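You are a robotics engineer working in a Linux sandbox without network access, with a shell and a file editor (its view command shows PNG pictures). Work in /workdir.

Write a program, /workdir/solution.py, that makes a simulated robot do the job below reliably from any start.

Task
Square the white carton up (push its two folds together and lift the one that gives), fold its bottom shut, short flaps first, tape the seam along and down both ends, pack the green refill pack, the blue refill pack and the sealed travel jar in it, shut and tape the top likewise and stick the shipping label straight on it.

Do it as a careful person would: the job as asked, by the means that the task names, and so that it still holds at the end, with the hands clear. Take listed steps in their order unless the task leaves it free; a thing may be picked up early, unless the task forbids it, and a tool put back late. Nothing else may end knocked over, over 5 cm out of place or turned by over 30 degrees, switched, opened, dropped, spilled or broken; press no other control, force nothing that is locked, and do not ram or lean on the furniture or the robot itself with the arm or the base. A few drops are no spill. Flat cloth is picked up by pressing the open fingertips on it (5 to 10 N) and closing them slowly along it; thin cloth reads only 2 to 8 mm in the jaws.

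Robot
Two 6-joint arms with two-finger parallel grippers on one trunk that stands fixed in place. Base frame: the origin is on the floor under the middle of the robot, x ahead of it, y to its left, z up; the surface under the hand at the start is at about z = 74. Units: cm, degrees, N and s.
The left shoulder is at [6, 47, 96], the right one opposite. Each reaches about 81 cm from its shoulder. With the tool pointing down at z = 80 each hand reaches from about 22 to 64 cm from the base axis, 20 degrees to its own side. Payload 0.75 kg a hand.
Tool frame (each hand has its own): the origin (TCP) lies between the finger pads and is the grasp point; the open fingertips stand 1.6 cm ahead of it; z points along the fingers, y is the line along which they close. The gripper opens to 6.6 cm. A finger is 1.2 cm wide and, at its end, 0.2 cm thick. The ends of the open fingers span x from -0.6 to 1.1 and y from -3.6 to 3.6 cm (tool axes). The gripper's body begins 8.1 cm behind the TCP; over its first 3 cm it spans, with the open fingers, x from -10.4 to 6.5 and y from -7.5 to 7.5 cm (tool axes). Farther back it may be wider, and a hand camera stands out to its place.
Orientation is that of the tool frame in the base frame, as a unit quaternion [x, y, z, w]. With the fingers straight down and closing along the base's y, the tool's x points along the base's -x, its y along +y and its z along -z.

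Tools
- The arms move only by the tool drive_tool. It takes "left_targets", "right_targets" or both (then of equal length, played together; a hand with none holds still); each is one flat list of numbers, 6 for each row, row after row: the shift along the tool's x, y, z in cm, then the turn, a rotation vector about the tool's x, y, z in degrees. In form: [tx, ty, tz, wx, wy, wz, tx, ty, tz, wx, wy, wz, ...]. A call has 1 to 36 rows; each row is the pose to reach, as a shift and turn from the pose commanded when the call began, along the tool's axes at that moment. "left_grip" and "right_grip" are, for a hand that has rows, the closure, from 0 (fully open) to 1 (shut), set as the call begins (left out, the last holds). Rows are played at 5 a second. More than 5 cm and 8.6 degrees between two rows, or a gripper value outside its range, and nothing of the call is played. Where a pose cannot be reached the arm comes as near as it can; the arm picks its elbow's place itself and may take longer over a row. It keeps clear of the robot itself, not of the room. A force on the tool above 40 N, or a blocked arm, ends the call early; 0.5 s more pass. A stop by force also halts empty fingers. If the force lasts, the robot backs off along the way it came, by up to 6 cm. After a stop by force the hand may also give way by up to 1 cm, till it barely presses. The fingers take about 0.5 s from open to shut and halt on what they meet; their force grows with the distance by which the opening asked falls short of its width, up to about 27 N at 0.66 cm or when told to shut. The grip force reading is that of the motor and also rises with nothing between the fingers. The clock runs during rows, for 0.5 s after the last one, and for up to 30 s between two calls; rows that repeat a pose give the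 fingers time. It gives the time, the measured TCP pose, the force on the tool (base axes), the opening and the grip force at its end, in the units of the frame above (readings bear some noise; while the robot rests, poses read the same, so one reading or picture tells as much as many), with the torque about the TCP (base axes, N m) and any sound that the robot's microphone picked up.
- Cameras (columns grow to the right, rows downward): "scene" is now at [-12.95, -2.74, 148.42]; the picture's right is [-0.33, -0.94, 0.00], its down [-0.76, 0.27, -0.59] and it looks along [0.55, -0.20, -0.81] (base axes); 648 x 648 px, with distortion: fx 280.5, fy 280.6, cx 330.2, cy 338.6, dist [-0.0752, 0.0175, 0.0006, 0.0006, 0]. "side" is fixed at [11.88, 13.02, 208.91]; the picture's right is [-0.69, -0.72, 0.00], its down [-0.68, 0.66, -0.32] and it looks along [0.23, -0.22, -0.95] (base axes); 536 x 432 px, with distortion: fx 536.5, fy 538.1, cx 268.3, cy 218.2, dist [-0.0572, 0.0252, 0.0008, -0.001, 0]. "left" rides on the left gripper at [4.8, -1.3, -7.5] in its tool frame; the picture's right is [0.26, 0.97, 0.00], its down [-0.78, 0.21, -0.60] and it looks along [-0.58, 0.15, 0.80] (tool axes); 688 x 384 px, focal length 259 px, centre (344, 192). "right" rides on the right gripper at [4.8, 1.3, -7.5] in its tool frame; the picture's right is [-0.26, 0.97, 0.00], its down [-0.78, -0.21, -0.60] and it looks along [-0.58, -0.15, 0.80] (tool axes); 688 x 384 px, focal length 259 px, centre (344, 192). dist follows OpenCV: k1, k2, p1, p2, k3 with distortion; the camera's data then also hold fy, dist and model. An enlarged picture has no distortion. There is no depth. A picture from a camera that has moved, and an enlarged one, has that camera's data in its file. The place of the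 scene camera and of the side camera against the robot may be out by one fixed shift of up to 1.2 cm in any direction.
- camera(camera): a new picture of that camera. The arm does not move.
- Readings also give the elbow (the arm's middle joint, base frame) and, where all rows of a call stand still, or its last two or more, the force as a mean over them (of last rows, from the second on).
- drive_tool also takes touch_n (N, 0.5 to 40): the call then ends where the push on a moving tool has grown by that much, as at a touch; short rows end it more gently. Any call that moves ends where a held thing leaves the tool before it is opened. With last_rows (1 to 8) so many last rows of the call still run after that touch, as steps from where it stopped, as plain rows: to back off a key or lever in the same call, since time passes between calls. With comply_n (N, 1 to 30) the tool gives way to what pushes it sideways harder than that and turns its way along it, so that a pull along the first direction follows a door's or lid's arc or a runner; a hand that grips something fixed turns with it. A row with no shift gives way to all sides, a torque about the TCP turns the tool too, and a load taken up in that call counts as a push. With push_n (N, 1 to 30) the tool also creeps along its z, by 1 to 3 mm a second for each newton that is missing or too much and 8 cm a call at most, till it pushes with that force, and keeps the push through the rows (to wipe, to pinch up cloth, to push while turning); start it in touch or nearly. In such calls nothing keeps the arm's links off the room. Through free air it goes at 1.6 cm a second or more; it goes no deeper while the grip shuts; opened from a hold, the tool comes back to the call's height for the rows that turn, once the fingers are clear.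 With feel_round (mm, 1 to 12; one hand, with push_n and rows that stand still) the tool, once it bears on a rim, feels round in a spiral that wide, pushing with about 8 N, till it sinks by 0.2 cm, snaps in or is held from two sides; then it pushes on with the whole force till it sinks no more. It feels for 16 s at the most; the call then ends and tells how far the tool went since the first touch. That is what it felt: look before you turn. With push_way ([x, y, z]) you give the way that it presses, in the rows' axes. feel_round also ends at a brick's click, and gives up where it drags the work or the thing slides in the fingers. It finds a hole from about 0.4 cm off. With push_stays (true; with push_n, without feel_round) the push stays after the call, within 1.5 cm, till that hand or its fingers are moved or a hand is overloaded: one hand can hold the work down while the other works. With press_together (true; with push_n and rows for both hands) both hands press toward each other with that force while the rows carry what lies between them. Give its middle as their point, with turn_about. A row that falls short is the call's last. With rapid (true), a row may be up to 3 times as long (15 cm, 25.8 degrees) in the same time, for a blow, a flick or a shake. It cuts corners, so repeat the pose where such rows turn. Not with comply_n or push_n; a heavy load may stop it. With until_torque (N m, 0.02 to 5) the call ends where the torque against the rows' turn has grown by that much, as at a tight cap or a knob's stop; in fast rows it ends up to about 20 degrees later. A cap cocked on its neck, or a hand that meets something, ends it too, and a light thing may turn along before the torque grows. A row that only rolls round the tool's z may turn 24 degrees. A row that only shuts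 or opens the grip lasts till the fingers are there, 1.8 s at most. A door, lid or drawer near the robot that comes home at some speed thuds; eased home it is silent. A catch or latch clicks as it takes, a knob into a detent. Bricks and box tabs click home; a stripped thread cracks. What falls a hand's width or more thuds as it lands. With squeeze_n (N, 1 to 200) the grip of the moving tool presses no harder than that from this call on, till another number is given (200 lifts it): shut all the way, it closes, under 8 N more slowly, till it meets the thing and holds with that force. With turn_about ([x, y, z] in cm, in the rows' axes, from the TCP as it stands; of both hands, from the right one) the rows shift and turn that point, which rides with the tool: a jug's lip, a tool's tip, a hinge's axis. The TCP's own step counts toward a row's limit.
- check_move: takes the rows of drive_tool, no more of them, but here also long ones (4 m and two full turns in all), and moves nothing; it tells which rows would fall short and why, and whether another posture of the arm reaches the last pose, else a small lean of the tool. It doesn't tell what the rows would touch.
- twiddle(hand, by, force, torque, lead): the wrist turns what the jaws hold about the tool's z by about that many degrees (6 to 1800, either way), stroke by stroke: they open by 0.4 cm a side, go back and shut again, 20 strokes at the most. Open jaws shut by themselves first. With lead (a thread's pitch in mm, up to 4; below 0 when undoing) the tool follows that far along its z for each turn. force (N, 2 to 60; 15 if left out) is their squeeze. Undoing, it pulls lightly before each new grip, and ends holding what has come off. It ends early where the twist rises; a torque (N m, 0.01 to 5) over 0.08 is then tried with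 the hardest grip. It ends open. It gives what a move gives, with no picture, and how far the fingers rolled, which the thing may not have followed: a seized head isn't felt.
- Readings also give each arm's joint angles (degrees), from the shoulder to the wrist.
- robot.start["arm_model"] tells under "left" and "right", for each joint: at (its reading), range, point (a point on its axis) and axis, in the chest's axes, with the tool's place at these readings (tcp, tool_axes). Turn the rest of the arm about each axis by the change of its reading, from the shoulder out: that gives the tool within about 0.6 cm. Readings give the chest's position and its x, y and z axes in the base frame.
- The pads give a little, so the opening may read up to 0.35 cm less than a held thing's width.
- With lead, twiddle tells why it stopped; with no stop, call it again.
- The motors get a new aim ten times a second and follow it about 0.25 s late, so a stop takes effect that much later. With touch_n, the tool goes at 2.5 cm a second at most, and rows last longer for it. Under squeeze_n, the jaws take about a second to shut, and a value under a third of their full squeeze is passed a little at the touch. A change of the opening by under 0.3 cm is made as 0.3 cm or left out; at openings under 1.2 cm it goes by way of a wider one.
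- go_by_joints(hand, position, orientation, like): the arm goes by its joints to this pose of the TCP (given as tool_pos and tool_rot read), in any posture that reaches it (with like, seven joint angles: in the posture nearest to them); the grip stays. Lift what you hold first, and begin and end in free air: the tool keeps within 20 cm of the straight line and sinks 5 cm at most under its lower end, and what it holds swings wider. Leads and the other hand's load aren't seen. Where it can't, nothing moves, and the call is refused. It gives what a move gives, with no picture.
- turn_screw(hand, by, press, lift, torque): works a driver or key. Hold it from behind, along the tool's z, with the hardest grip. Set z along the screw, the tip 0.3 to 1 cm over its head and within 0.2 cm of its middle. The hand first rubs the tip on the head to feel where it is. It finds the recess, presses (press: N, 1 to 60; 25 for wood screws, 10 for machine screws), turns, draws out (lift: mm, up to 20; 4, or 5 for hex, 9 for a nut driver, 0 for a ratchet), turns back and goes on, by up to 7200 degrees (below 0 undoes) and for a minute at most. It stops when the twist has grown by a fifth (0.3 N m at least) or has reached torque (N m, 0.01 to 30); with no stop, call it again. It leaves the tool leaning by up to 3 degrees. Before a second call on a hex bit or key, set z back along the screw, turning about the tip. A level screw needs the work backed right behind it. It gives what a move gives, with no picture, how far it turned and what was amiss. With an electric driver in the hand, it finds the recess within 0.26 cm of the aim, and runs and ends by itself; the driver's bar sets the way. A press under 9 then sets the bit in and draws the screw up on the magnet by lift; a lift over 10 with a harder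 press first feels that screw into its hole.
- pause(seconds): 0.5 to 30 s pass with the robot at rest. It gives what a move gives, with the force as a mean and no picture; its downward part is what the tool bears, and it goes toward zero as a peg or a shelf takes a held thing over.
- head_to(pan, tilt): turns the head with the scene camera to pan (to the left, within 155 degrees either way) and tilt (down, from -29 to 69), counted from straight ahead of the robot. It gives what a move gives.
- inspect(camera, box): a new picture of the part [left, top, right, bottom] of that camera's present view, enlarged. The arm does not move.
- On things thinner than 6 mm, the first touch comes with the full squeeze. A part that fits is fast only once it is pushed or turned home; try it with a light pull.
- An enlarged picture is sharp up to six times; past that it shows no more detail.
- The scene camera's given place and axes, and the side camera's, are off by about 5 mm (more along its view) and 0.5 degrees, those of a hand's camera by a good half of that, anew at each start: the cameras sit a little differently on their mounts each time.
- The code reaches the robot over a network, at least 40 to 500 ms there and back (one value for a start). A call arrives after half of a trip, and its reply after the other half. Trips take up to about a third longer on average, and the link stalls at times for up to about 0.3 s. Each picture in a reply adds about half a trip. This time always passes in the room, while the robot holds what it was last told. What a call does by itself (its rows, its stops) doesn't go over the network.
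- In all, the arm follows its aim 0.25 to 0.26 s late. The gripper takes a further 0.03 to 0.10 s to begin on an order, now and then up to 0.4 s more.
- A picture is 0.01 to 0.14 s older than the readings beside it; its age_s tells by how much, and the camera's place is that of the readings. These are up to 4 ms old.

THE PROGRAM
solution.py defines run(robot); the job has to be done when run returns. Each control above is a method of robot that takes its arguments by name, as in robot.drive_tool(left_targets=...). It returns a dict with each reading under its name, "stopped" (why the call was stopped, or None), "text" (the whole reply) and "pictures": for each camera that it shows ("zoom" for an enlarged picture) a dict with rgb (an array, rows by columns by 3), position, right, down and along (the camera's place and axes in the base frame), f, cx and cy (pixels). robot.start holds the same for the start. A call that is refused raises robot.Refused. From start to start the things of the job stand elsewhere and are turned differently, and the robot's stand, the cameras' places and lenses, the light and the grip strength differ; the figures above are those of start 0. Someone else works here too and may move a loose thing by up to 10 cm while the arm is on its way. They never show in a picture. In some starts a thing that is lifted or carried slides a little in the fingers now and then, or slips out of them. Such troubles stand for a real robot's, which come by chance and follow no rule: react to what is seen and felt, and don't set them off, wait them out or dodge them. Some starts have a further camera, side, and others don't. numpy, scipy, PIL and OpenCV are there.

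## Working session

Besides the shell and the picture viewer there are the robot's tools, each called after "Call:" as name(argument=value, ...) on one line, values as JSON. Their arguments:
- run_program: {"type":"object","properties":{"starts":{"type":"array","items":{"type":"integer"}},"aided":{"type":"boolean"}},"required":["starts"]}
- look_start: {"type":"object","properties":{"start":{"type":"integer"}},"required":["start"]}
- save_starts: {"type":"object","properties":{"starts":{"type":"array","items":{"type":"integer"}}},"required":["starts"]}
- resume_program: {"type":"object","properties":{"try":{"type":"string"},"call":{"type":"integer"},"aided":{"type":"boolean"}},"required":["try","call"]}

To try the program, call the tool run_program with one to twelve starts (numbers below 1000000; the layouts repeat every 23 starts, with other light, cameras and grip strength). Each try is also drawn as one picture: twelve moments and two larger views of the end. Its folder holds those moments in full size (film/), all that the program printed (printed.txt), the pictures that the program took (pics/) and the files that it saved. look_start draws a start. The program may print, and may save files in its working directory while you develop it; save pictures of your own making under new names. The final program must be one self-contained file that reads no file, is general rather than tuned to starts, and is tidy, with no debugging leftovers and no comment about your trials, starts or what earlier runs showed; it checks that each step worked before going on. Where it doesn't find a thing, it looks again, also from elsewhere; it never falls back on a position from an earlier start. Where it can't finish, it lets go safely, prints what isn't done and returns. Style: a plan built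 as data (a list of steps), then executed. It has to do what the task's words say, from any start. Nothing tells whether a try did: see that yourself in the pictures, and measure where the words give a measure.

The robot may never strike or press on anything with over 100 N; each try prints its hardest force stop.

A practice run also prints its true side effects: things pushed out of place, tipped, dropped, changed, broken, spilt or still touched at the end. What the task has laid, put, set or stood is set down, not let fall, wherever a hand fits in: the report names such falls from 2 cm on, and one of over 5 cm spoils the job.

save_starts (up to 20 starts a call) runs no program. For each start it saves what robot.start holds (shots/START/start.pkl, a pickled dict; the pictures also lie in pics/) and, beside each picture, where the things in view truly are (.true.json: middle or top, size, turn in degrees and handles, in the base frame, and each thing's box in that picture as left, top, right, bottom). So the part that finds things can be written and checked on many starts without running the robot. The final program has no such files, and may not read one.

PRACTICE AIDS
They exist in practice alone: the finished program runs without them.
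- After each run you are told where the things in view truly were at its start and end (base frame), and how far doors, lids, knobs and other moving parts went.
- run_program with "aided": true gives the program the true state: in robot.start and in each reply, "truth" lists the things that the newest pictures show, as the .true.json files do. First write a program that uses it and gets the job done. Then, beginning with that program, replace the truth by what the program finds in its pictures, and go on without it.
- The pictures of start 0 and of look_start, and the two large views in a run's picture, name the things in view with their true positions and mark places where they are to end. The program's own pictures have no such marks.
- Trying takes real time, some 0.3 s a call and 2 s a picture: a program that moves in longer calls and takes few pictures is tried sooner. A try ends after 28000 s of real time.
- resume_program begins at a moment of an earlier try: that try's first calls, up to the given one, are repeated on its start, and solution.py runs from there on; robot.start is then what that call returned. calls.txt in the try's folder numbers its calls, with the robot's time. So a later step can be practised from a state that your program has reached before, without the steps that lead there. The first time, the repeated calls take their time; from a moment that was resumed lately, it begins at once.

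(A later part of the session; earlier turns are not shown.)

```bash
cd /workdir && sed -n 292,750p src/f_job.py
```

```text
                self.open_folds(height)
            if self.shear >= 15:
                self.bend_over()
            if self.shear > 76:
                return
        raise Trouble('the carton does not stay square')

    def stand_up(self):
        """Take the upper bottom flap and stand the carton on its top flaps."""
        driver, arm = self.driver, self.right
        self.see_lying()
        middle = self.flat @ shift(SIDE * cos(self.shear), 0, SIDE + CARD / 2)
        lips, hanging = (shift(SIDE * cos(self.shear), 0, -SIDE - CARD / 2) @ way[:, None] for way in (LIPS, HANGING_LIPS))
        upright = shift(-WALL * Z) @ spin(X, -90)
        handy = np.argsort(-np.minimum(driver.merit(arm, middle @ lips, ['carton']), 1), kind='stable')[:6]
        goal = self.closing_place(ON_FLAPS, [(arm, [shift(z * Z) @ upright for z in (0, 7)] @ hanging[handy])])
        end = goal @ upright
        keys = [middle, shift(12 * Z) @ middle, shift(10 * Z) @ between(middle, end, 0.5)]
        before, *way = driver.choose(arm, np.hstack([middle @ lips @ shift(0, 0, -6), keys @ lips, shift(6 * Z) @ end @ hanging]), ['carton'])
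        driver.travel(arm, before, 5.5)
        if self.see_lying():
            raise Trouble('the carton has moved')
        driver.line(arm, way[0], step=1.5)
        driver.grip(arm, 0)
        del driver.blocks['carton']
        driver.line(arm, way[1:], step=1.5, turn=5, rest=3)
        self.flaps, self.shear = np.zeros(4), 85
        self.set_standing(goal)
        driver.nudge(arm, -6 * Z, step=0.7)
        driver.grip(arm, 4.5)
        driver.line(arm, arm.aim @ shift(0, 0, -7))
        self.see_standing()
        if self.quality < 0.4:
            self.tell_stance()
        if not self.stands:
            raise Trouble('the carton does not stand')

    # ---- folding an end shut

    def standing_room(self, places):
        footing = self.footing(places, corners((END, SIDE, 0)))
        return np.minimum(self.clearance(places, box_balls((END, SIDE, 13.6), (0, 0, -6)), ['carton']) - 1,
                          1 + np.maximum(footing, 0.35 * footing))

    def standing_place(self, z, moves, y, **options):
        places = self.grid(z, np.arange(-22, 7, 1.5), range(-120, -59, 5))
        return self.station(places, self.standing_room, moves, level(self.edge + 11, y, z, -90), **options)

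    def set_right(self, place, has_moved):
        """Slide the standing carton till place(now) keeps it where it is."""
        for _ in range(3):
            goal = place(self.top)
            if goal is self.top:
                return
            self.slide_carton(goal, has_moved)

    def closing_place(self, z, moves=(), now=None):
        taping = [[gun_at(*key) for key in TAPING] + [spin(Z, -4) @ gun_at(*TAPING[-2])]] @ gun_hold(PITCH)
        return self.standing_place(z, [
            (self.left, [shift(0, 0, 0), shift(0, -0.7, -SINK)] @ SEAM[:, [0, -1]]), (self.right, taping),
            (self.left, NEAR_FLAP[:, [0, -1]]),
            (self.left, short_flap(-1)[:, [0, -1]]), (self.right, short_flap(1)[:, [0, -1]]),
            (self.right, far_flap(self.spread)[:, [0, -1]]), (self.left, LEFT_STOP[:, [0, -1]]), *moves], -13, now=now, skip=['gun'])

    def fold_short_flaps(self):
        """Fold each against the other hand and pinch it to its wall; so held, the carton is set right."""
        driver, left, right = self.driver, self.left, self.right
        goal = self.closing_place(self.top[2, 3])
        for _ in range(5):
            ways = {}
            for arm, flare in zip(driver.arms, FLAP * np.maximum(-sin(self.flaps), 0)):
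                own = short_flap(-arm.side, flare)
                ways[arm] = driver.choose(arm, np.hstack([self.top @ own, goal @ own[:, [-1, -2, 0]]]), ['carton'])
                driver.travel(arm, ways[arm][0], OPEN)
            if self.see_standing(give=(12, 12, 0, 0)):
                continue
            driver.line(left, [ways[left][1], self.top @ shift(1.7, 0, -4) @ inverse(self.top) @ ways[left][1]], step=1.2)
            for arm in right, left:
                driver.line(arm, ways[arm][1:7], step=0.9)
                driver.line(arm, ways[arm][7], 0.3, step=0.9, rest=5)
            driver.lines({arm: shift(0.8 * Z) @ way[7:9] for arm, way in ways.items()}, step=1, turn=3)
            driver.lines({arm: arm.lag @ way[8] for arm, way in ways.items()}, step=1, rest=3)
            driver.lines({arm: [way[9], shift(13 * Z) @ way[9]] for arm, way in ways.items()},
                         dict.fromkeys(ways, OPEN), step=1.5)
            self.flaps[:2], self.shear, self.top = 100, 90, goal
            self.see_standing((8, 8, 25), (105, 105, 15, 0))
            if self.flaps[:2].min() > 89:
                return
        raise Trouble('the short flaps do not stay shut')

    def slanted_way(self, ways, sink=0):
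        """The flattest of the left hand's ways that keeps its camera off the robot, with its command sunk so far."""
        ways = self.top @ ways
        room = self.driver.room(self.left, shift(-sink * Z) @ ways[:, -1], gap=0)[:, :len(BODY)].min(1)
        merit = np.minimum(room, 0.8) + np.minimum(self.left.ease(ways).min(1) + 0.5, 0)
        return ways[np.argmax(merit > merit.max() - 0.2)]

    def fold_long_flaps(self):
        """Fold each against the other hand; the right one holds the far flap down."""
        driver, left, right = self.driver, self.left, self.right
        far = driver.choose(right, self.top @ far_flap(self.spread), ['carton'])
        driver.travel(left, self.top @ NEAR_FLAP[0, 0], 0)
        driver.travel(right, far[0], OPEN)
        stop = self.top @ NEAR_STOP[[0] * (len(far) - 6) + [0, 1, 2, 3, 4]]
        driver.lines({left: stop, right: far[1:]}, step=0.9)
        self.press(right, 12, -0.6 * Y)
        driver.line(left, self.top @ NEAR_FLAP[0, 0])
        self.flaps[3] = 88
        self.see_standing((4, 4, 15), (0, 0, 20, 60))
        for _ in range(3):
            near, seam = self.slanted_way(NEAR_FLAP), self.slanted_way(SEAM, SINK)
            driver.line(left, near[:2])
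            driver.line(left, near[2:], step=0.4)
            driver.line(left, [near[3], seam[0]], step=1.5)
            self.flaps[2] = 35
            self.see_standing((4, 4, 15), (0, 0, 40, 0))
            if self.flaps[2] > 25:
                return
            driver.line(left, [shift(6 * Z) @ near[2], shift(5 * Z) @ near[0]])
        raise Trouble('the near flap does not fold')

    def shut_long_flaps(self):
        """Fold them unless tape holds them already; then the left hand lies across the seam and holds both."""
        driver, left, right = self.driver, self.left, self.right
        taped = self.flaps[2:].min() > 80
        self.set_right(lambda now: self.closing_place(now[2, 3], now=now), self.see_carton if taped else self.follow_standing)
        if taped:
            driver.travel(left, self.slanted_way(SEAM, SINK)[0], 0)
        else:
            self.fold_long_flaps()
        seam = self.slanted_way(SEAM, SINK)
        driver.line(left, seam[0])
        driver.settle(left, seam[0], 0.3)
        driver.line(left, left.lag @ seam[1:], step=0.8)
        self.press(left, 16)
        driver.nudge(right, 10 * Z + 3 * self.top[:3, 0])
        self.flaps[2] = 88
        self.set_standing(self.top)
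        driver.park(right)
        if taped:
            self.see_seam()
        else:
            self.see_standing((3, 3, 10), (0, 0, 0, 0))
        _, across, height = carry(inverse(self.top) @ left.pose, TIP)
        if across < 0.7 or abs(height - 0.5) > 1:
            raise Trouble('the long flaps are not shut')

    # ---- taping

    def grip_gun(self):
        driver, arm = self.driver, self.right
        grips = np.array([gun_hold(tilt - 90) for tilt in (10, 25, 0, 35, -15, -30)])
        for _ in range(5):
            self.see_gun()
            grip = inverse(self.gun) @ driver.choose(arm, np.stack([shift(z * Z) @ self.gun @ grips for z in (0, 9)], 1), ['gun'])[0]
            driver.travel(arm, shift(9 * Z) @ self.gun @ grip, 5)
            if self.see_gun_from(arm):
                driver.line(arm, [shift(z * Z) @ self.gun @ grip for z in (6, 3.5)], step=1.5)
                driver.settle(arm, shift(3.5 * Z) @ self.gun @ grip)
                driver.nudge(arm, -2.6 * Z, step=1)
                if abs(driver.grip(arm, 0) - 2.2) < 0.5:
                    return
                driver.line(arm, shift(7 * Z) @ arm.aim, 5)
            driver.park(arm)
        raise Trouble('the tape gun could not be gripped')

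    def release_gun(self, place):
        """Let go of the gun, which should lie at this place, and look at it."""
        self.driver.grip(self.right, 5.5)
        self.right.unload()
        self.set_gun(place)
        self.clear_away(self.right, 9)
        self.see_gun()

    def drag_gun(self, place):
        """Draw the lying gun to this place by its handle, unless it lies there."""
        for tries_left in 2, 1, 0:
            if strides(place, self.gun, 3, 15) < 1:
                return
            if tries_left:
                self.grip_gun()
                self.driver.line(self.right, shift(0.5 * Z) @ place @ inverse(self.gun) @ self.right.aim, step=1, turn=3, rest=3)
                self.release_gun(place)
        raise Trouble('the tape gun does not get to its place')

    def airing_place(self):
        """Where the gun can hang, nose down, while the hand swings about its handle."""
        places = np.array([level(x, y, z, yaw) @ spin(Y, 90) @ shift(-GUN_GRIP)
                           for x, y, z, yaw in product(range(30, 55, 4), range(-62, -9, 4), (106, 110, 115), (0, -20, 20))])
        merit = self.driver.merit(self.right, places[:, None] @ [gun_hold(pitch) for pitch in (-5, 20, 45, 68)], ['gun'])
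        merit = np.minimum(merit, self.clearance(places, GUN_BALLS, ['gun']) - 5)
        return places[np.argmax(np.minimum(merit, 3) - 0.02 * norm(spot(places) - spot(self.gun)))]

    def take_gun(self):
        """Lift the gun till it hangs, and swing the hand on round to the side of its steel plate."""
        driver, arm = self.driver, self.right
        self.grip_gun()
        del driver.blocks['gun']
        place, swing, arm.thing = self.airing_place(), PITCH + 28, 'gun'
        start, end = arm.aim, place @ gun_hold(20)
        self.set_hold(inverse(end) @ place)
        driver.line(arm, [shift(9 * Z) @ start, shift(0, 0, 103 - between(start, end, 0.5)[2, 3]) @ between(start, end, 0.5), end], step=1.5, turn=4)
        for tries_left in 2, 1, 0:
            driver.line(arm, [place @ gun_hold(pitch) for pitch in (35, swing)], turn=4, rest=3)
            driver.line(arm, place @ gun_hold(PITCH), turn=4, rest=3)
            self.set_hold(inverse(shift(-1, 0, 0.5) @ gun_hold(PITCH)))
            driver.travel(arm, self.gun_way((19, 4, 35))[0], upright=True, step=3, turn=5)
            driver.line(arm, arm.aim, rest=2)
            self.see_held_gun(1.5)
            swing += PITCH - self.pitch
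            if self.pitch > PITCH - 8 or not tries_left or arm.ease(place @ gun_hold(swing)) < -1:
                return
            driver.travel(arm, place @ gun_hold(PITCH), upright=True, step=3, turn=5)

    @property
    def pitch(self):
        """The angle between the fingers and the held gun's handle."""
        return atan(self.hold[2, 2], self.hold[2, 0])

    def gun_way(self, *keys):
        """The hand's poses for these places and leans of the gun."""
        return self.top @ [gun_at(*key) for key in keys] @ inverse(self.hold)

    def gun_miss(self, key):
        """How far the roller is from where it should be, in the carton's axes."""
        return vec(key[0], 0, key[1]) - spot(inverse(self.top) @ self.right.pose @ self.hold)

    def lead_gun(self, keys, free, **options):
        """Lead the roller through these keys, making up for the arm's lag along the `free` axes."""
        for key in keys:
            self.driver.line(self.right, shift(self.top[:3, :3] @ self.trim) @ self.gun_way(key), **{'step': 0.7, 'turn': 3, **options})
            self.trim += np.clip(self.gun_miss(key), -1.2, 1.2) * free

    def see_roller(self):
        """Where the roller is, in the carton's axes; the next keys are counted from there."""
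        self.see_held_gun(0.4)
        aimed, roller = spot(inverse(self.top) @ [self.right.aim, self.right.pose] @ self.hold)
        self.trim = aimed - roller
        return roller

    def take_drift(self, hold):
        """Go on with this hold, but with the roller as far across the seam as it was last seen."""
        pose, across = self.right.pose, self.top[:3, 1]
        self.set_hold(inverse(pose) @ shift(across * (spot(pose @ self.hold - pose @ hold) @ across)) @ pose @ hold)

    def see_drift(self):
        """Where the roller is while the gun bends in the jaws; only its drift across the seam is made up for."""
        hold, trim = self.hold, self.trim
        roller = self.see_roller()
        self.take_drift(hold)
        self.trim = trim * (X + Z) + self.trim * Y
        return roller

    def centre_roller(self, key):
        """Bring the roller to this key in free air, right over the seam."""
        for _ in range(4):
            self.lead_gun([key, key], X + Y + Z, step=1, rest=2)
            self.see_roller()
            if norm(self.gun_miss(key) / vec(0.6, 0.35, 0.8)) < 1:
                break
        if norm(self.gun_miss(key)) > 1.4:
            raise Trouble('the roller does not get to its place')
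        self.unloaded = self.hold

    def reach_wall(self):
        """Carry the gun over the left hand to the left end wall."""
        way = self.gun_way((14, 15, 38), (-9, 15.5, 40), (-15.5, 9, 35), (-16, 2, 26), (-15, -3, 17))
        self.driver.line(self.right, way, step=2.5, turn=4, rest=3)
        self.see_roller()
        self.lead_gun([(-14.5, -6.5, 14)], X + Y + Z, step=1.5, rest=2)
        self.centre_roller((-13.7, -6.5, 14))

    def tape_left_wall(self):
        """Lean the roller on the wall, as hard as the gun bears in the jaws, and roll up it onto the top."""
        for reach in -7, -6, -5.5:
            self.driver.heard = ''
            self.lead_gun([(x, -6.3, 14 + 1.4 * (-13.5 - x)) for x in np.linspace(-12, reach, 6)], Y)
            for z, lean in (-5.5, 6), (-4, 9), (-2.5, 13):
                self.see_drift()
                self.lead_gun([(reach, z, lean)], Y + Z, step=0.5)
            if 'rip' in self.driver.heard:
                break
            self.take_drift(self.unloaded)
            self.lead_gun([(-14.5, -3, 14)], Y)
            self.centre_roller((-13.7, -5.8, 14))
        else:
            raise Trouble('the tape does not take on the end wall')
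        self.see_drift()
        self.lead_gun([(-7, -1, 17), (-7, 0, 18)], Y + Z, step=0.5)
        for z in 0.8, 1.3, 1.7, 2.1, 2.5:
            self.lead_gun([(-7, z, 18)], Y, step=0.25, rest=3)
            if self.see_drift()[0] > -9.6:
                return
        raise Trouble('the roller does not get onto the carton')

    def see_pressed_roller(self):
        """Where the roller is that presses on the top; its known height there tells how far it is from the camera."""
        roller = self.see_roller()
        ray = roller - carry(inverse(self.top), self.eye.whole.eye)
        mend = ray * (ROLLER - roller[2]) / ray[2] * (abs(roller[0]) < 10 and abs(roller[2] - ROLLER) < 1.2)
        in_gun = shift(self.top[:3, :3] @ mend @ (self.right.pose @ self.hold)[:3, :3])
        self.unloaded = self.unloaded @ in_gun
        self.set_hold(self.hold @ in_gun)
        return roller + mend

    def roll(self, xs):
        """Press the roller on the top and roll it along the seam, as long as it stays on the carton."""
        right = self.right
        for x in xs:
            self.trim[2] = spot(right.aim @ self.hold)[2] - self.top[2, 3] - ROLLER
            self.lead_gun([(x, ROLLER, lean_at(x))], X + Y, rest=2, **right.pushing(-Z, 11))
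            if self.gun_miss((x, ROLLER))[2] > 1.5:
                return

    def lift_roller(self):
        self.driver.nudge(self.right, 3 * Z, step=0.7)
        self.take_drift(self.unloaded)
        self.trim *= Y
        x = spot(inverse(self.top) @ self.right.pose @ self.hold)[0]
        self.lead_gun([(x, 2.8, lean_at(x))], X + Y + Z)

    def tape_top(self):
        """Roll along the seam; where the roller has strayed or the tape has not followed, set it down anew."""
        driver, left, right = self.driver, self.left, self.right
        holding, first = True, -9.3
        self.press(right, 11, 0.9 * X)
        for _ in range(14):
            laid, (x, across, z) = self.see_seam(), self.see_pressed_roller()
            if laid > 8 and x > 9.6 and z > -0.5:
                return
            if laid < x - 3.2 or abs(across) > 0.65 or z < -0.5:
                first += 0.4 * (z < -0.5)
                start = max(laid - 0.5, first) if laid < x - 3.2 else np.clip(x - 0.5, -8.3, 8.5)
                x = max(start, -8.3)
                self.lift_roller()
                self.centre_roller((x, 2.6, lean_at(x)))
                self.lead_gun([(x, 1.2, lean_at(x))], Y, step=0.4)
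                self.press(right, 11, 0.9 * X)
                self.see_pressed_roller()
                self.roll([start, start + 1, start + 2][:2 if holding else 3])
            elif holding:
                self.press(right, 11)
                self.lift_off(left)
                way = [shift(self.top[:3, :3] @ move) @ left.aim for move in ((0.5, -2, 0.8), (1, -10, 3.5))]
                holding = not driver.line(left, [*way, self.top @ shift(0, -6, 4) @ NEAR_FLAP[0, 0]], step=1.2)
            else:
                self.roll(np.linspace(x, 10.3 if x > 3 else x + 6, 5)[1:])
        raise Trouble('the tape does not take on the seam')

    def roll_on_wall(self, keys):
        """Press the roller on the right end wall, and lead it through these heights and leans."""
        right = self.right
        for z, lean in keys:
            self.trim[0] = spot(inverse(self.top) @ right.aim @ self.hold)[0] - 13
            self.lead_gun([(13, z, lean)], Y + Z, step=0.5, rest=2, **right.pushing(-self.top[:3, 0], 8))

    def roll_down(self, start):
        """Set the roller on the right end wall at this height, and roll it down; tells whether it has stayed on the wall."""
        right = self.right
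        self.centre_roller((14.2, start, 85))
        self.lead_gun([(13.3, start, 85), (12.5, start + 0.2, 85)], Y)
        self.driver.nudge(right, 0.8 * Z, step=0.15, rest=3, **right.pushing(-self.top[:3, 0], 8))
        for depths in (start - 0.1, start + 0.6), (-3, -4.5), (-5.8, -7):
            x, _, z = self.see_roller()
            if x < 11.6 or z > -0.8:
                self.take_drift(self.unloaded)
                self.trim *= Y
                self.lead_gun([(x + 1.5, max(z, 0) + 1, 85), (15, 1, 85), (15, -1, 85)], X + Y + Z)
                return False
            self.roll_on_wall([(z, 85) for z in depths])
        return True

    def tape_right_wall(self):
        """Roll down the wall against the left hand, and tip the blade onto the tape."""
        driver, left, right = self.driver, self.left, self.right
        stop = driver.choose(left, self.top @ LEFT_STOP, ['carton'])
        driver.travel(left, stop[0], OPEN)
        driver.settle(left, stop[0], 0.3)
        driver.line(left, left.lag @ stop[1:], step=0.8)
        self.press(left, 12, 0.5 * X)
        self.take_drift(self.unloaded)
        self.trim *= Y
        self.lead_gun([(11.3, 1.5, 38), (12.7, 1.7, 45)], Y)
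        self.see_roller()
        self.lead_gun([(14.2, 1.2, 65), (14.5, -1, 85)], X + Y + Z)
        self.see_taped((3, 3, 10))
        if not any(self.roll_down(start) for start in (-2.4, -3.2, -3.6)):
            raise Trouble('the roller does not bear on the end wall')
        for lean in 70, 55, 47, 42, 37, 32:
            driver.heard = ''
            self.roll_on_wall([(-7, lean)])
            if 'snap' in driver.heard and lean < 55:
                break
        self.trim *= Y + Z
        self.lead_gun([(16, -6.5, 45), (20, -2, 35)], Y)
        driver.line(left, [shift(-1.5 * self.top[:3, 0] + 5 * Z) @ left.aim, shift(4 * Z) @ stop[0]])
        driver.park(left)

    def put_gun_back(self):
        """Set its nose on the table and lay it down, while it turns in the jaws."""
        driver, arm = self.driver, self.right
        self.see_held_gun(0.4)
        hand, home = inverse(self.hold), self.gun_home
        way = driver.choose(arm, [[home @ spin(Y, rise, (1.4, 0, -GUN_HEIGHT)) @ shift(spot(hand) - GUN_GRIP) @ gun_hold(pitch)
                                   for rise, pitch in zip(np.linspace(66, 0, 7), np.linspace(self.pitch, tilt - 90, 7))]
                                  for tilt in (20, 10, 30)], ['gun'])
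        driver.travel(arm, shift(5 * Z) @ way[0], upright=True, step=3, turn=5)
        driver.line(arm, [*way[:-1], shift(0.4 * Z) @ way[-1]], step=1, turn=4, rest=3)
        self.release_gun(home)
        self.drag_gun(home)

    def check_tape(self):
        """Look at the seam from above, and at each end wall with a hand."""
        driver = self.driver
        self.see_taped()
        laid, depths = self.see_seam(), []
        for arm in driver.arms:
            driver.travel(arm, driver.choose(arm, self.top @ wall_view(-arm.side))[0], OPEN)
            depths.append(self.see_wall_tape(arm))
            driver.park(arm)
        if laid < 10 or min(depths) < 3:
            raise Trouble('the tape does not run along the seam and down both ends')

    # ---- packing

    def packing_place(self, now=None, moves=()):
        return self.standing_place(ON_BOTTOM, [
            (self.left, [[packed(name, end, z) @ packing_holds(name)[0] for name, end, z in (
                ('blue pack', -1, 0), ('blue pack', -1, 12), ('jar', 0, 22), ('blue pack', 1, 0))]]),
            (self.left, NEAR_PINCH), (self.right, FLARE[:, [0, -1]]), *moves], -3, now=now, enough=-0.6)

    def turn_over(self):
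        """Take the carton by its end walls between both hands, and roll it onto its bottom where it can be packed."""
        driver = self.driver
        if self.top[2, 3] < ON_BOTTOM + 1:
            return self.see_standing()
        goal = self.packing_place(moves=[(arm, shift(0, 0, ON_FLAPS - ON_BOTTOM) @ end_press(-arm.side, 1)[:, -2:])
                                         for arm in driver.arms])
        for _ in range(4):
            self.see_taped()
            tops = [between(self.top, shift(0, 0, ON_FLAPS - ON_BOTTOM) @ goal, share) for share in (0, 0, 0, 0.3, 0.7, 1, 1, 1)]
            options = [{arm: tops @ end_press(-arm.side, way) for arm in driver.arms} for way in (1, -1)]
            option = max(options, key=lambda option: min(driver.merit(arm, ways, ['carton'], 4).max() for arm, ways in option.items()))
            ways = {arm: driver.choose(arm, ways, ['carton'], 4) for arm, ways in option.items()}
            for arm, way in ways.items():
                driver.travel(arm, way[0], 4)
                driver.settle(arm, way[0], 0.3)
            if not self.see_taped():
                break
        driver.lines({arm: way[1] for arm, way in ways.items()}, step=0.8, rest=3)
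        driver.lines({arm: way[2:-2] for arm, way in ways.items()}, step=1, turn=5, rest=3)
        hover = goal @ shift(0, 0, 6.4 + 3 - WALL)
        for _ in range(3):
            seen = self.see_carried(hover)
            if self.quality < 0.3 or strides(seen, hover, 1, 4) < 1:
                break
            mends = [hover @ spin(X, share * turn_of(inverse(hover) @ seen)[0]) @ inverse(seen) for share in (0, 0.3, 0.6, 1)]
            mend = max(mends, key=lambda mend: min(0, *(arm.ease(mend @ arm.aim) for arm in ways)))
            driver.lines({arm: mend @ arm.aim for arm in ways}, step=1, turn=4, rest=3)
```

```bash
cd /workdir && cat src/e_ways.py src/d_model.py
```

```text
# ---------------------------------------------------------------- the ways of the hands
# A way is a list of key poses in the frame of the thing worked on; most come as several ways to choose from.


def holds(name, offsets=(0, 3.5, -3.5), tilts=(0, 20, -20, 40, -40)):
    """Ways to hold one of the goods, in its own axes."""
    depth = GOODS[name][2] - 2.2
    turns, offsets = (range(0, 360, 30), [0]) if name == 'jar' else ((0, 180), offsets)
    return np.array([spin(Z, turn) @ shift(x, 0, depth + 1) @ spin(Y, -tilt) @ tool((0, 0, -1), -Z, Y)
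                     for x, tilt, turn in product(offsets, tilts, turns)])


DRAG = tool((8, 0, 1.3), -Z, X)
STOP = either([tool((x, 0, z), (sin(50), 0, -cos(50)), X) for x, z in ((-10.2, 0.15), (-12.8, 0.15), (-17, 3))], (0, 20, -20))
LIPS, HANGING_LIPS = (np.array([shift(0, -11.3, 2 * SIDE + CARD / 2) @ spin(Z, swing) @ spin(X, -dip) @ frame(0 * Z, Y, up)
                                for swing, up in product((25, 10, 40, -5, 52), (Z, -Z))]) for dip in (15, 5))


def at_fold(x, z, tilt=30):
    """The leading corner of the shut fingertips at this place."""
    return tool((x + 0.6 * cos(tilt), 0, z - 0.6 * sin(tilt)), (-sin(tilt), 0, -cos(tilt)), -Y)


def astride_fold(shear, above=0.0):
    """One fingertip of the open hand on the upper wall, the other behind the right one."""
    x, z = 11 + 15 * cos(shear), 2 * CARD + 15 * sin(shear)
    behind = np.interp(shear, (62, 90, 120, 145), (-1.2, 0.35, 1.9, 3.2))
    return tool((x + behind - 3.0, 0, z - 1.4 + above), (-sin(25), 0, -cos(25)), X)


def short_flap(end, flare=0.0):
    """Ways for the open hand to fold the short flap of one end (-1 left, 1 right) down, and to pinch it."""
    def way(lean):
        tips = [(13.4 + flare, 11), (13.3 + flare, 6), (10.6, 4.6), (9, 3), (7.6, 1), (7.2, -0.8), (7.4, -2.7)]
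        gaps = [OPEN] * len(tips) + [0.8]
        across = vec(end * cos(lean), 0, -sin(lean))
        return [tool(vec(end * x, 0, z) + across * gap / 2, (-end * sin(lean), 0, -cos(lean)), X)
                for (x, z), gap in zip(tips + [(END - 0.5, -2.7)], gaps)]

    leans = (0, 8, 16, 22) if end < 0 else (0,)
    return np.concatenate([either(way(lean)) @ shift(-1.2, 0, 0) for lean in leans])


def astride(tip, out, lean=22):
    """The open hand with one fingertip at this place, the other farther `out` and lower: behind a wall."""
    return tool(vec(*tip) + (out * cos(lean) - Z * sin(lean)) * OPEN / 2, -out * sin(lean) - Z * cos(lean), out)


def far_flap(spread):
    """The way that folds the far flap, from upright or from spread outward."""
    keys = [(15.2, 2.6, 12), (13.8, 2.8, 12), (12, 4.7, 10)] if spread else [(11.3, 6.8, 3)]
    keys += [(9.4, 5.9, 7), (6.5, 5.8, 12), (4.3, 4.8, 17), (2.6, 2.8, 22), (1.6, 0.5, 22)]
    return np.array([[astride((7, y, z), Y, lean) for y, z, lean in keys]])


LEFT_STOP = either([astride((x, 0, z), -X) for x, z in ((-7.5, 6), (-7, 1.2), (-5.3, 1.2), (-5.3, 0.3))])
NEAR_FLAP = np.array([[slanted((3, y, z), 35, dip if z < 3 else 35)
                       for y, z in ((-11.5, 7.3), (-9, 6.7), (-4, 6), (-1.8, 4.8), (-1.3, 2), (-2, -0.8))] for dip in (35, 44)])
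NEAR_STOP = np.array([slanted((6, -y, 2.4), 35, 35) for y in (8.6, 7, 6, 7, 8)])
SEAM = np.array([[slanted((x, y, z), 26, dip) for y, z in ((-1, 8), (0, 5.2), (1.2, 2.8), (1.5, 1.2), (1.5, 0.5))]
                 for x, dip in ((3.5, 29), (4, 37), (4.5, 44))])
SINK = 2.2                         # how far below the seam the command lies while the left hand presses on it


def end_press(end, way):
    """Ways for a level hand to come up to an end wall, press on it, roll the carton over one way, and let go."""
    keys = [(3, 0, 0), (-1.1, 0, 0), (-1.1, 6, 0), (-1.1, 8, 60), (-1.1, 8, 120), (-1.1, 5, 180), (-1.1, -1.4, 180), (3, -0.7, 180)]
    way = [shift(end * (END + out), 0, z - WALL - 3) @ spin(X, way * roll) @ tool(0 * Z, -end * X, Z) for out, z, roll in keys]
    return np.array([rolled(way, roll + slant) for slant in (0, 20, -20, 35, -35) for roll in (0, 180)])


NEAR_PINCH = np.array([[tool((-1, -SIDE, z), (sin(20), 0, -cos(20)), -Y) for z in (11, 1.5)]])
FLARE = np.array([[tool((1, y, z), (-sin(35), 0, -cos(35)), Y) for y, z in
                   [(5, 11), (5.5, 5.5)] + [(SIDE + 5.7 * sin(a), 5.7 * cos(a) - a / 70) for a in (10, 30, 50, 66, 82)]]])
PEEK = tool((-3, 0, 11), (sin(20), -sin(12), -1), -X)


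def packed(name, end, above=0.0):
    """Where one of the goods is let go: a pack leans, so that the hand's rail stays inside the carton."""
    _, width, height = GOODS[name]
    if not end:
        return level(0, 2.2, height - 11.95 + above, 90)
    return shift(6.6 * end, 0.9, width * sin(27) + height * cos(27) - 11.55 + above) @ spin(Y, -27 * end) @ spin(Z, 90)


def packing_holds(name):
    return holds(name, [1.7], [17])


PITCH = 25
TAPING = [(-15, -3, 15), (-9, -6.5, 9), (-9, 0, 18), (0, 1.4, 27), (11, 1.4, 30), (12.6, 0, 85), (12.6, -7, 85), (13.5, -7, 30)]


def gun_at(x, z, lean):
    """The gun with its roller at this place over the seam, its handle leaning to the right."""
    return frame((x, 0, z), Y, (-cos(lean), 0, sin(lean)))


def lean_at(x):
    """How far the gun leans while it rolls along the top."""
    return np.interp(x, (-8, 0, 3), (20, 26, 32))


def gun_hold(pitch):
    """The hand on the gun's handle, in the gun's axes; at pitch 0 the fingers point to the nose."""
    return frame(GUN_GRIP, (cos(pitch), 0, sin(pitch)), Y)


def wall_view(end):
    """Poses from which a hand's camera sees an end wall between the open fingers."""
    return np.array([[spin(Z, swing, end * END * X) @ tool((end * (END + 7), 0, 1), (-end * sin(lean), 0, -cos(lean)), -end * Y)]
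                     for swing, lean in product((0, 15, -15), (20, 35, 5))])


def end_hold(end):
    """Ways for a slanted hand to come up to an end wall and press on it."""
    return np.concatenate([either([tool((end * (END + out), 0, -4.5), (-end * sin(lean), 0, -cos(lean)), Y) for out in (3, -1.2)])
                           for lean in (55, 40, 70)])


def on_top(end):
    """Ways for a hand to come down on the shut carton near one end."""
    return np.concatenate([either([tool((8.5 * end, 0, z), (-end * sin(lean), 0, -cos(lean)), Y) for z in (4, 0)])
                           for lean in (30, 45, 60)])


LABEL_SPOT = shift(0, 2.9, 0.3)


def label_pinch(swing, x=0.0, z=0.0, pitch=25):
    """The hand on the label's near end, one finger under it; swung, it comes more from the left."""
    return shift(x - 4.2, 0, z) @ spin(Y, pitch) @ spin(Z, -swing) @ tool(0 * Z, X, -Z)


def label_approach(swing):
    return [shift(-back * cos(swing), back * sin(swing), 0) @ label_pinch(swing) for back in (4.5, 0)]


def label_laying(swing):
    """The way that lays the hanging label down about its far end, and draws the finger out from under it."""
    keys = [(2, 8.5), *[(9.9 - 9.8 * cos(a), 9.8 * sin(a)) for a in (36, 25, 14, 4)], (-4.8, 0.6)]
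    return np.array([label_pinch(swing, x, z, 30 - 5 * (z > 8)) for x, z in keys])


def dabbing(x, z):
    return tool((x, 0, z), (-sin(25), 0, -cos(25)), Y)

# ---------------------------------------------------------------- the things

END, SIDE = 11.175, 7.675          # from the carton's middle to the middle of its end and side walls
WALL, FLAP, CARD = 6.05, 7.6, 0.35  # half the walls' height, the flaps' length, the card's thickness
ON_FLAPS, ON_BOTTOM = TABLE + 2 * WALL + FLAP, TABLE + 2 * WALL + CARD / 2
GOODS = {'green pack': vec(5.75, 2.6, 2), 'blue pack': vec(5.75, 2.6, 2), 'jar': vec(2.8, 2.8, 5.1)}
FEEDER, LABEL = vec(6, 6, 3.7), vec(5.7, 3.8, 0)

# The gun's axes: x runs from the handle to the nose, y toward the roll; the origin is in the roller.
GUN_GRIP, GUN_HEIGHT, ROLLER = vec(-22.7, 3.8, 0), 2.9, 1.33
GUN_BALLS = np.array([(x, 3.8, 0, 2) for x in (-28.5, -25, -21.5, -18)] + [(0, 0, z, 1.4) for z in (-1.6, 1.6)]
                     + [(-10.55 + 2.8 * cos(a), 6.2 + 2.8 * sin(a), 0, 3.1) for a in range(0, 360, 60)] + [(-4, 2, 0, 3)])


def tube_balls(shears):
    """Balls along the rims of the lying carton, from the middle of the wall that it lies on."""
    return np.array([(x + up * 2 * SIDE * cos(shear), y, 0.5 + up * 2 * SIDE * sin(shear), 0.3)
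                     for shear, x, y, up in product(shears, np.linspace(-END, END, 5), (-13.6, -7, 0, 7, 13.6),
                                                    (0, 0.33, 0.67, 1))])


def box_balls(half, middle=(0, 0, 0)):
    """Small balls all over a box."""
    grid = product(*[np.linspace(-h, h, 2 + int(h / 2.5)) for h in half])
    return np.array([(*(np.array(point) + middle), 0.3) for point in grid])


def placed(pose, balls):
    points = carry(pose, balls[:, :3])
    return np.concatenate([points, np.broadcast_to(balls[:, 3:], points.shape[:-1] + (1,))], -1)


def pack_model(colour):
    return np.concatenate([outline(rectangle(*GOODS['green pack'])),
                           patch((-5.4, -4, -2.3), (-2.2, -1.2, 1.2, 2.2), 2, colour, 2),
                           patch((-1.4, 0.5, 3, 5.4), (-2.3, 0, 2.3), 2, LIGHT)])


GOODS_COLOURS = {'green pack': GREEN, 'blue pack': BLUE, 'jar': YELLOW}
GOODS_MODELS = {
    'green pack': pack_model(GREEN), 'blue pack': pack_model(BLUE),
    'jar': np.concatenate([ring(0, 0, 5.1, 0.4, YELLOW, 2), ring(0, 0, 5.1, 1.05, YELLOW, 2), ring(0, 0, 5.1, 1.3, EDGE),
                           ring(0, 0, 5.1, 1.8, TAN), ring(0, 0, 5.1, 2.85, EDGE, 0.5)])}
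LABEL_MODEL = np.concatenate([outline(rectangle(*LABEL)), patch(np.linspace(-5.3, 5.3, 8), (-3.5, 3.5), 0, LIGHT, 1.5),
                              patch(np.linspace(-3, 6.4, 8), (-4.5, 4.5), 0, DARK, 1.5),
                              patch([6.4], (-3, -1, 1, 3), 0, DARK, 1.5)])
HANGING_LABEL = [(-5.5, 0.65), (-2.15, -1.05), (3.7, -5.9)]
HANGING_LABEL_MODEL = outline([(x, s * LABEL[1], z) for s in (1, -1) for x, z in HANGING_LABEL[::s]])
STUCK_LABEL_MODEL = np.concatenate([outline(rectangle(*LABEL)), patch(np.linspace(-5.2, 5.2, 8), (-3.4,), 0, LIGHT),
                                    patch(np.linspace(-4.2, 4.2, 8), (-1.8, 0, 1.8), 0, BUSY, 0.5)])
SHUT_MODEL = np.concatenate([outline(rectangle(END + 0.1, SIDE + 0.15, 0.15)),
                             *[stroke((x, -SIDE, 0), (x, -SIDE, -11), 10) for x in (-END - 0.15, END + 0.15)]])
SEAM_TAPE = patch(np.linspace(-10.5, 10.5, 22), np.linspace(-2.2, 2.2, 12), 0.2, TAN).reshape(22, 12, 8)
WALL_TAPE = probes([[(END + 0.2, y, -z) for y in (-1, 0, 1)] for z in np.arange(0.5, 9, 0.25)], TAN)
TAPED_MODEL = np.concatenate([
    SHUT_MODEL, outline(rectangle(END + 0.2, 2.4, 0.2)),
    patch(np.linspace(-10.8, 10.8, 14), (-1.8, 1.8), 0.2, TAN), patch((-12, 12), (-1.5, 0, 1.5), 0.2, TAN, -2),
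    patch(np.linspace(-10.8, 10.8, 14), (-3.1, 3.1), 0.2, TAN, -1)])
LYING_GUN_MODEL = np.concatenate([
    ring(-10.55, 6.2, 2.5, 5.4, EDGE), ring(-10.55, 6.2, 2.5, 3.7, EDGE), ring(-10.55, 6.2, 2.5, 4.6, TAN),
    ring(-10.55, 6.2, 2.5, 2.6, BLUE), ring(0, 0, 2.7, 1.2, EDGE, 2), ring(0, 0, 2.7, 0.7, DARK, 2),
    patch(np.linspace(-29, -17.5, 10), (3.2, 4.4), 1.5, BLUE, 1.5),
    patch(np.linspace(-29, -19, 8), (1.8, 7.2), 1.5, BLUE, -1)])
HELD_GUN_MODEL = np.concatenate([
    outline([(x, y, -3.1) for x, y in ((-17.55, 2.25), (-17.55, 7.75), (-7.2, 7.9), (0.7, 1), (0.1, -0.2), (-4.35, 1))]),
    ring(-10.25, 6.35, -2.55, 5.45, EDGE, 1.5, (22, 160)), ring(-10.25, 6.35, -2.55, 3.7, EDGE, 1, (30, 152)),
    ring(-10.25, 6.35, 2.5, 5.45, EDGE, 1, (100, 170)), ring(-10.25, 6.35, 0, 5.45, TAN, 1, (110, 170)),
    ring(-10.25, 6.35, -2.55, 4.6, TAN, 0.7, (30, 152)), patch((-21, -20, -19), (3.4, 4.2), -1.5, BLUE)])


def carton_panels(shear, upper, lower):
    """The corner and the two sides of each wall and flap, about the carton's middle.

    `upper` and `lower` are the angles of the left, right, near and far flap at each end.
    """
    along = 11 * X + np.zeros(np.shape(shear) + (3,))
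    across = 7.5 * np.stack([cos(shear), sin(shear), 0 * shear], -1)
    panels = []
    for k, (middle, half) in enumerate(((-along, across), (along, -across), (-across, -along), (across, along))):
        out = np.cross(Z, unit(half))
        middle, reach = middle + out * CARD / 2, WALL - 0.4 * (k < 2)
        panels.append((middle - half - reach * Z, 2 * half, 2 * reach * Z + 0 * half))
        half = half - 0.3 * unit(half)
        for up, angles in ((Z, upper), (-Z, lower)):
            angle = np.asarray(angles)[..., k, None]
            panels.append((middle - half + reach * up, 2 * half, FLAP * (up * cos(angle) - out * sin(angle))))
    return np.moveaxis(np.array(panels), (0, 1), (-3, -2))


def carton_layout():
    """The carton's probes: on which panel each lies, where, along which of its sides, its kind and weight."""
    rows = []
    for panel in range(12):
        count, wall = (7 if panel < 6 else 10), panel % 3 == 0
        for s in (np.arange(count) + 0.5) / count:
            rows += [] if wall else [(panel, s, 0, 1, EDGE, 0.6), (panel, s, 1, 1, EDGE, 1.2)]
        for t in (np.arange(7 if wall else 4) + 0.5) / (7 if wall else 4):
            rows += [(panel, s, t, 2, EDGE, 1) for s in ((0,) if wall else (0, 1))]
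        rows += [(panel, s, t, 1, BUSY, -0.7) for s in (0.2, 0.4, 0.6, 0.8) for t in (0.33, 0.67)]
    return np.array(rows)


CARTON_LAYOUT = carton_layout()


def carton_model(panels, layout=CARTON_LAYOUT):
    own = panels[..., layout[:, 0].astype(int), :, :]
    points = own[..., 0, :] + layout[:, 1:2] * own[..., 1, :] + layout[:, 2:3] * own[..., 2, :]
    return probes(points, layout[:, 4], layout[:, 5], unit(np.where(layout[:, 3:4] == 1, own[..., 1, :], own[..., 2, :])))


def in_view(points, eye, panels):
    """Whether no panel stands between the eye and each point."""
    rays = unit(eye - points)[:, None, :, None] + np.zeros((len(panels), 1, 1))
    sides = np.broadcast_to(np.swapaxes(panels[:, 1:], 1, 2), rays.shape[:-1] + (2,))
    offsets = (points[:, None] - panels[:, 0])[..., None]
    s, t, distance = np.moveaxis(np.linalg.solve(np.concatenate([sides, -rays], -1), offsets)[..., 0], -1, 0)
    return ~((np.abs(s - 0.5) < 0.52) & (np.abs(t - 0.5) < 0.52) & (distance > 0.45)).any(1)
```

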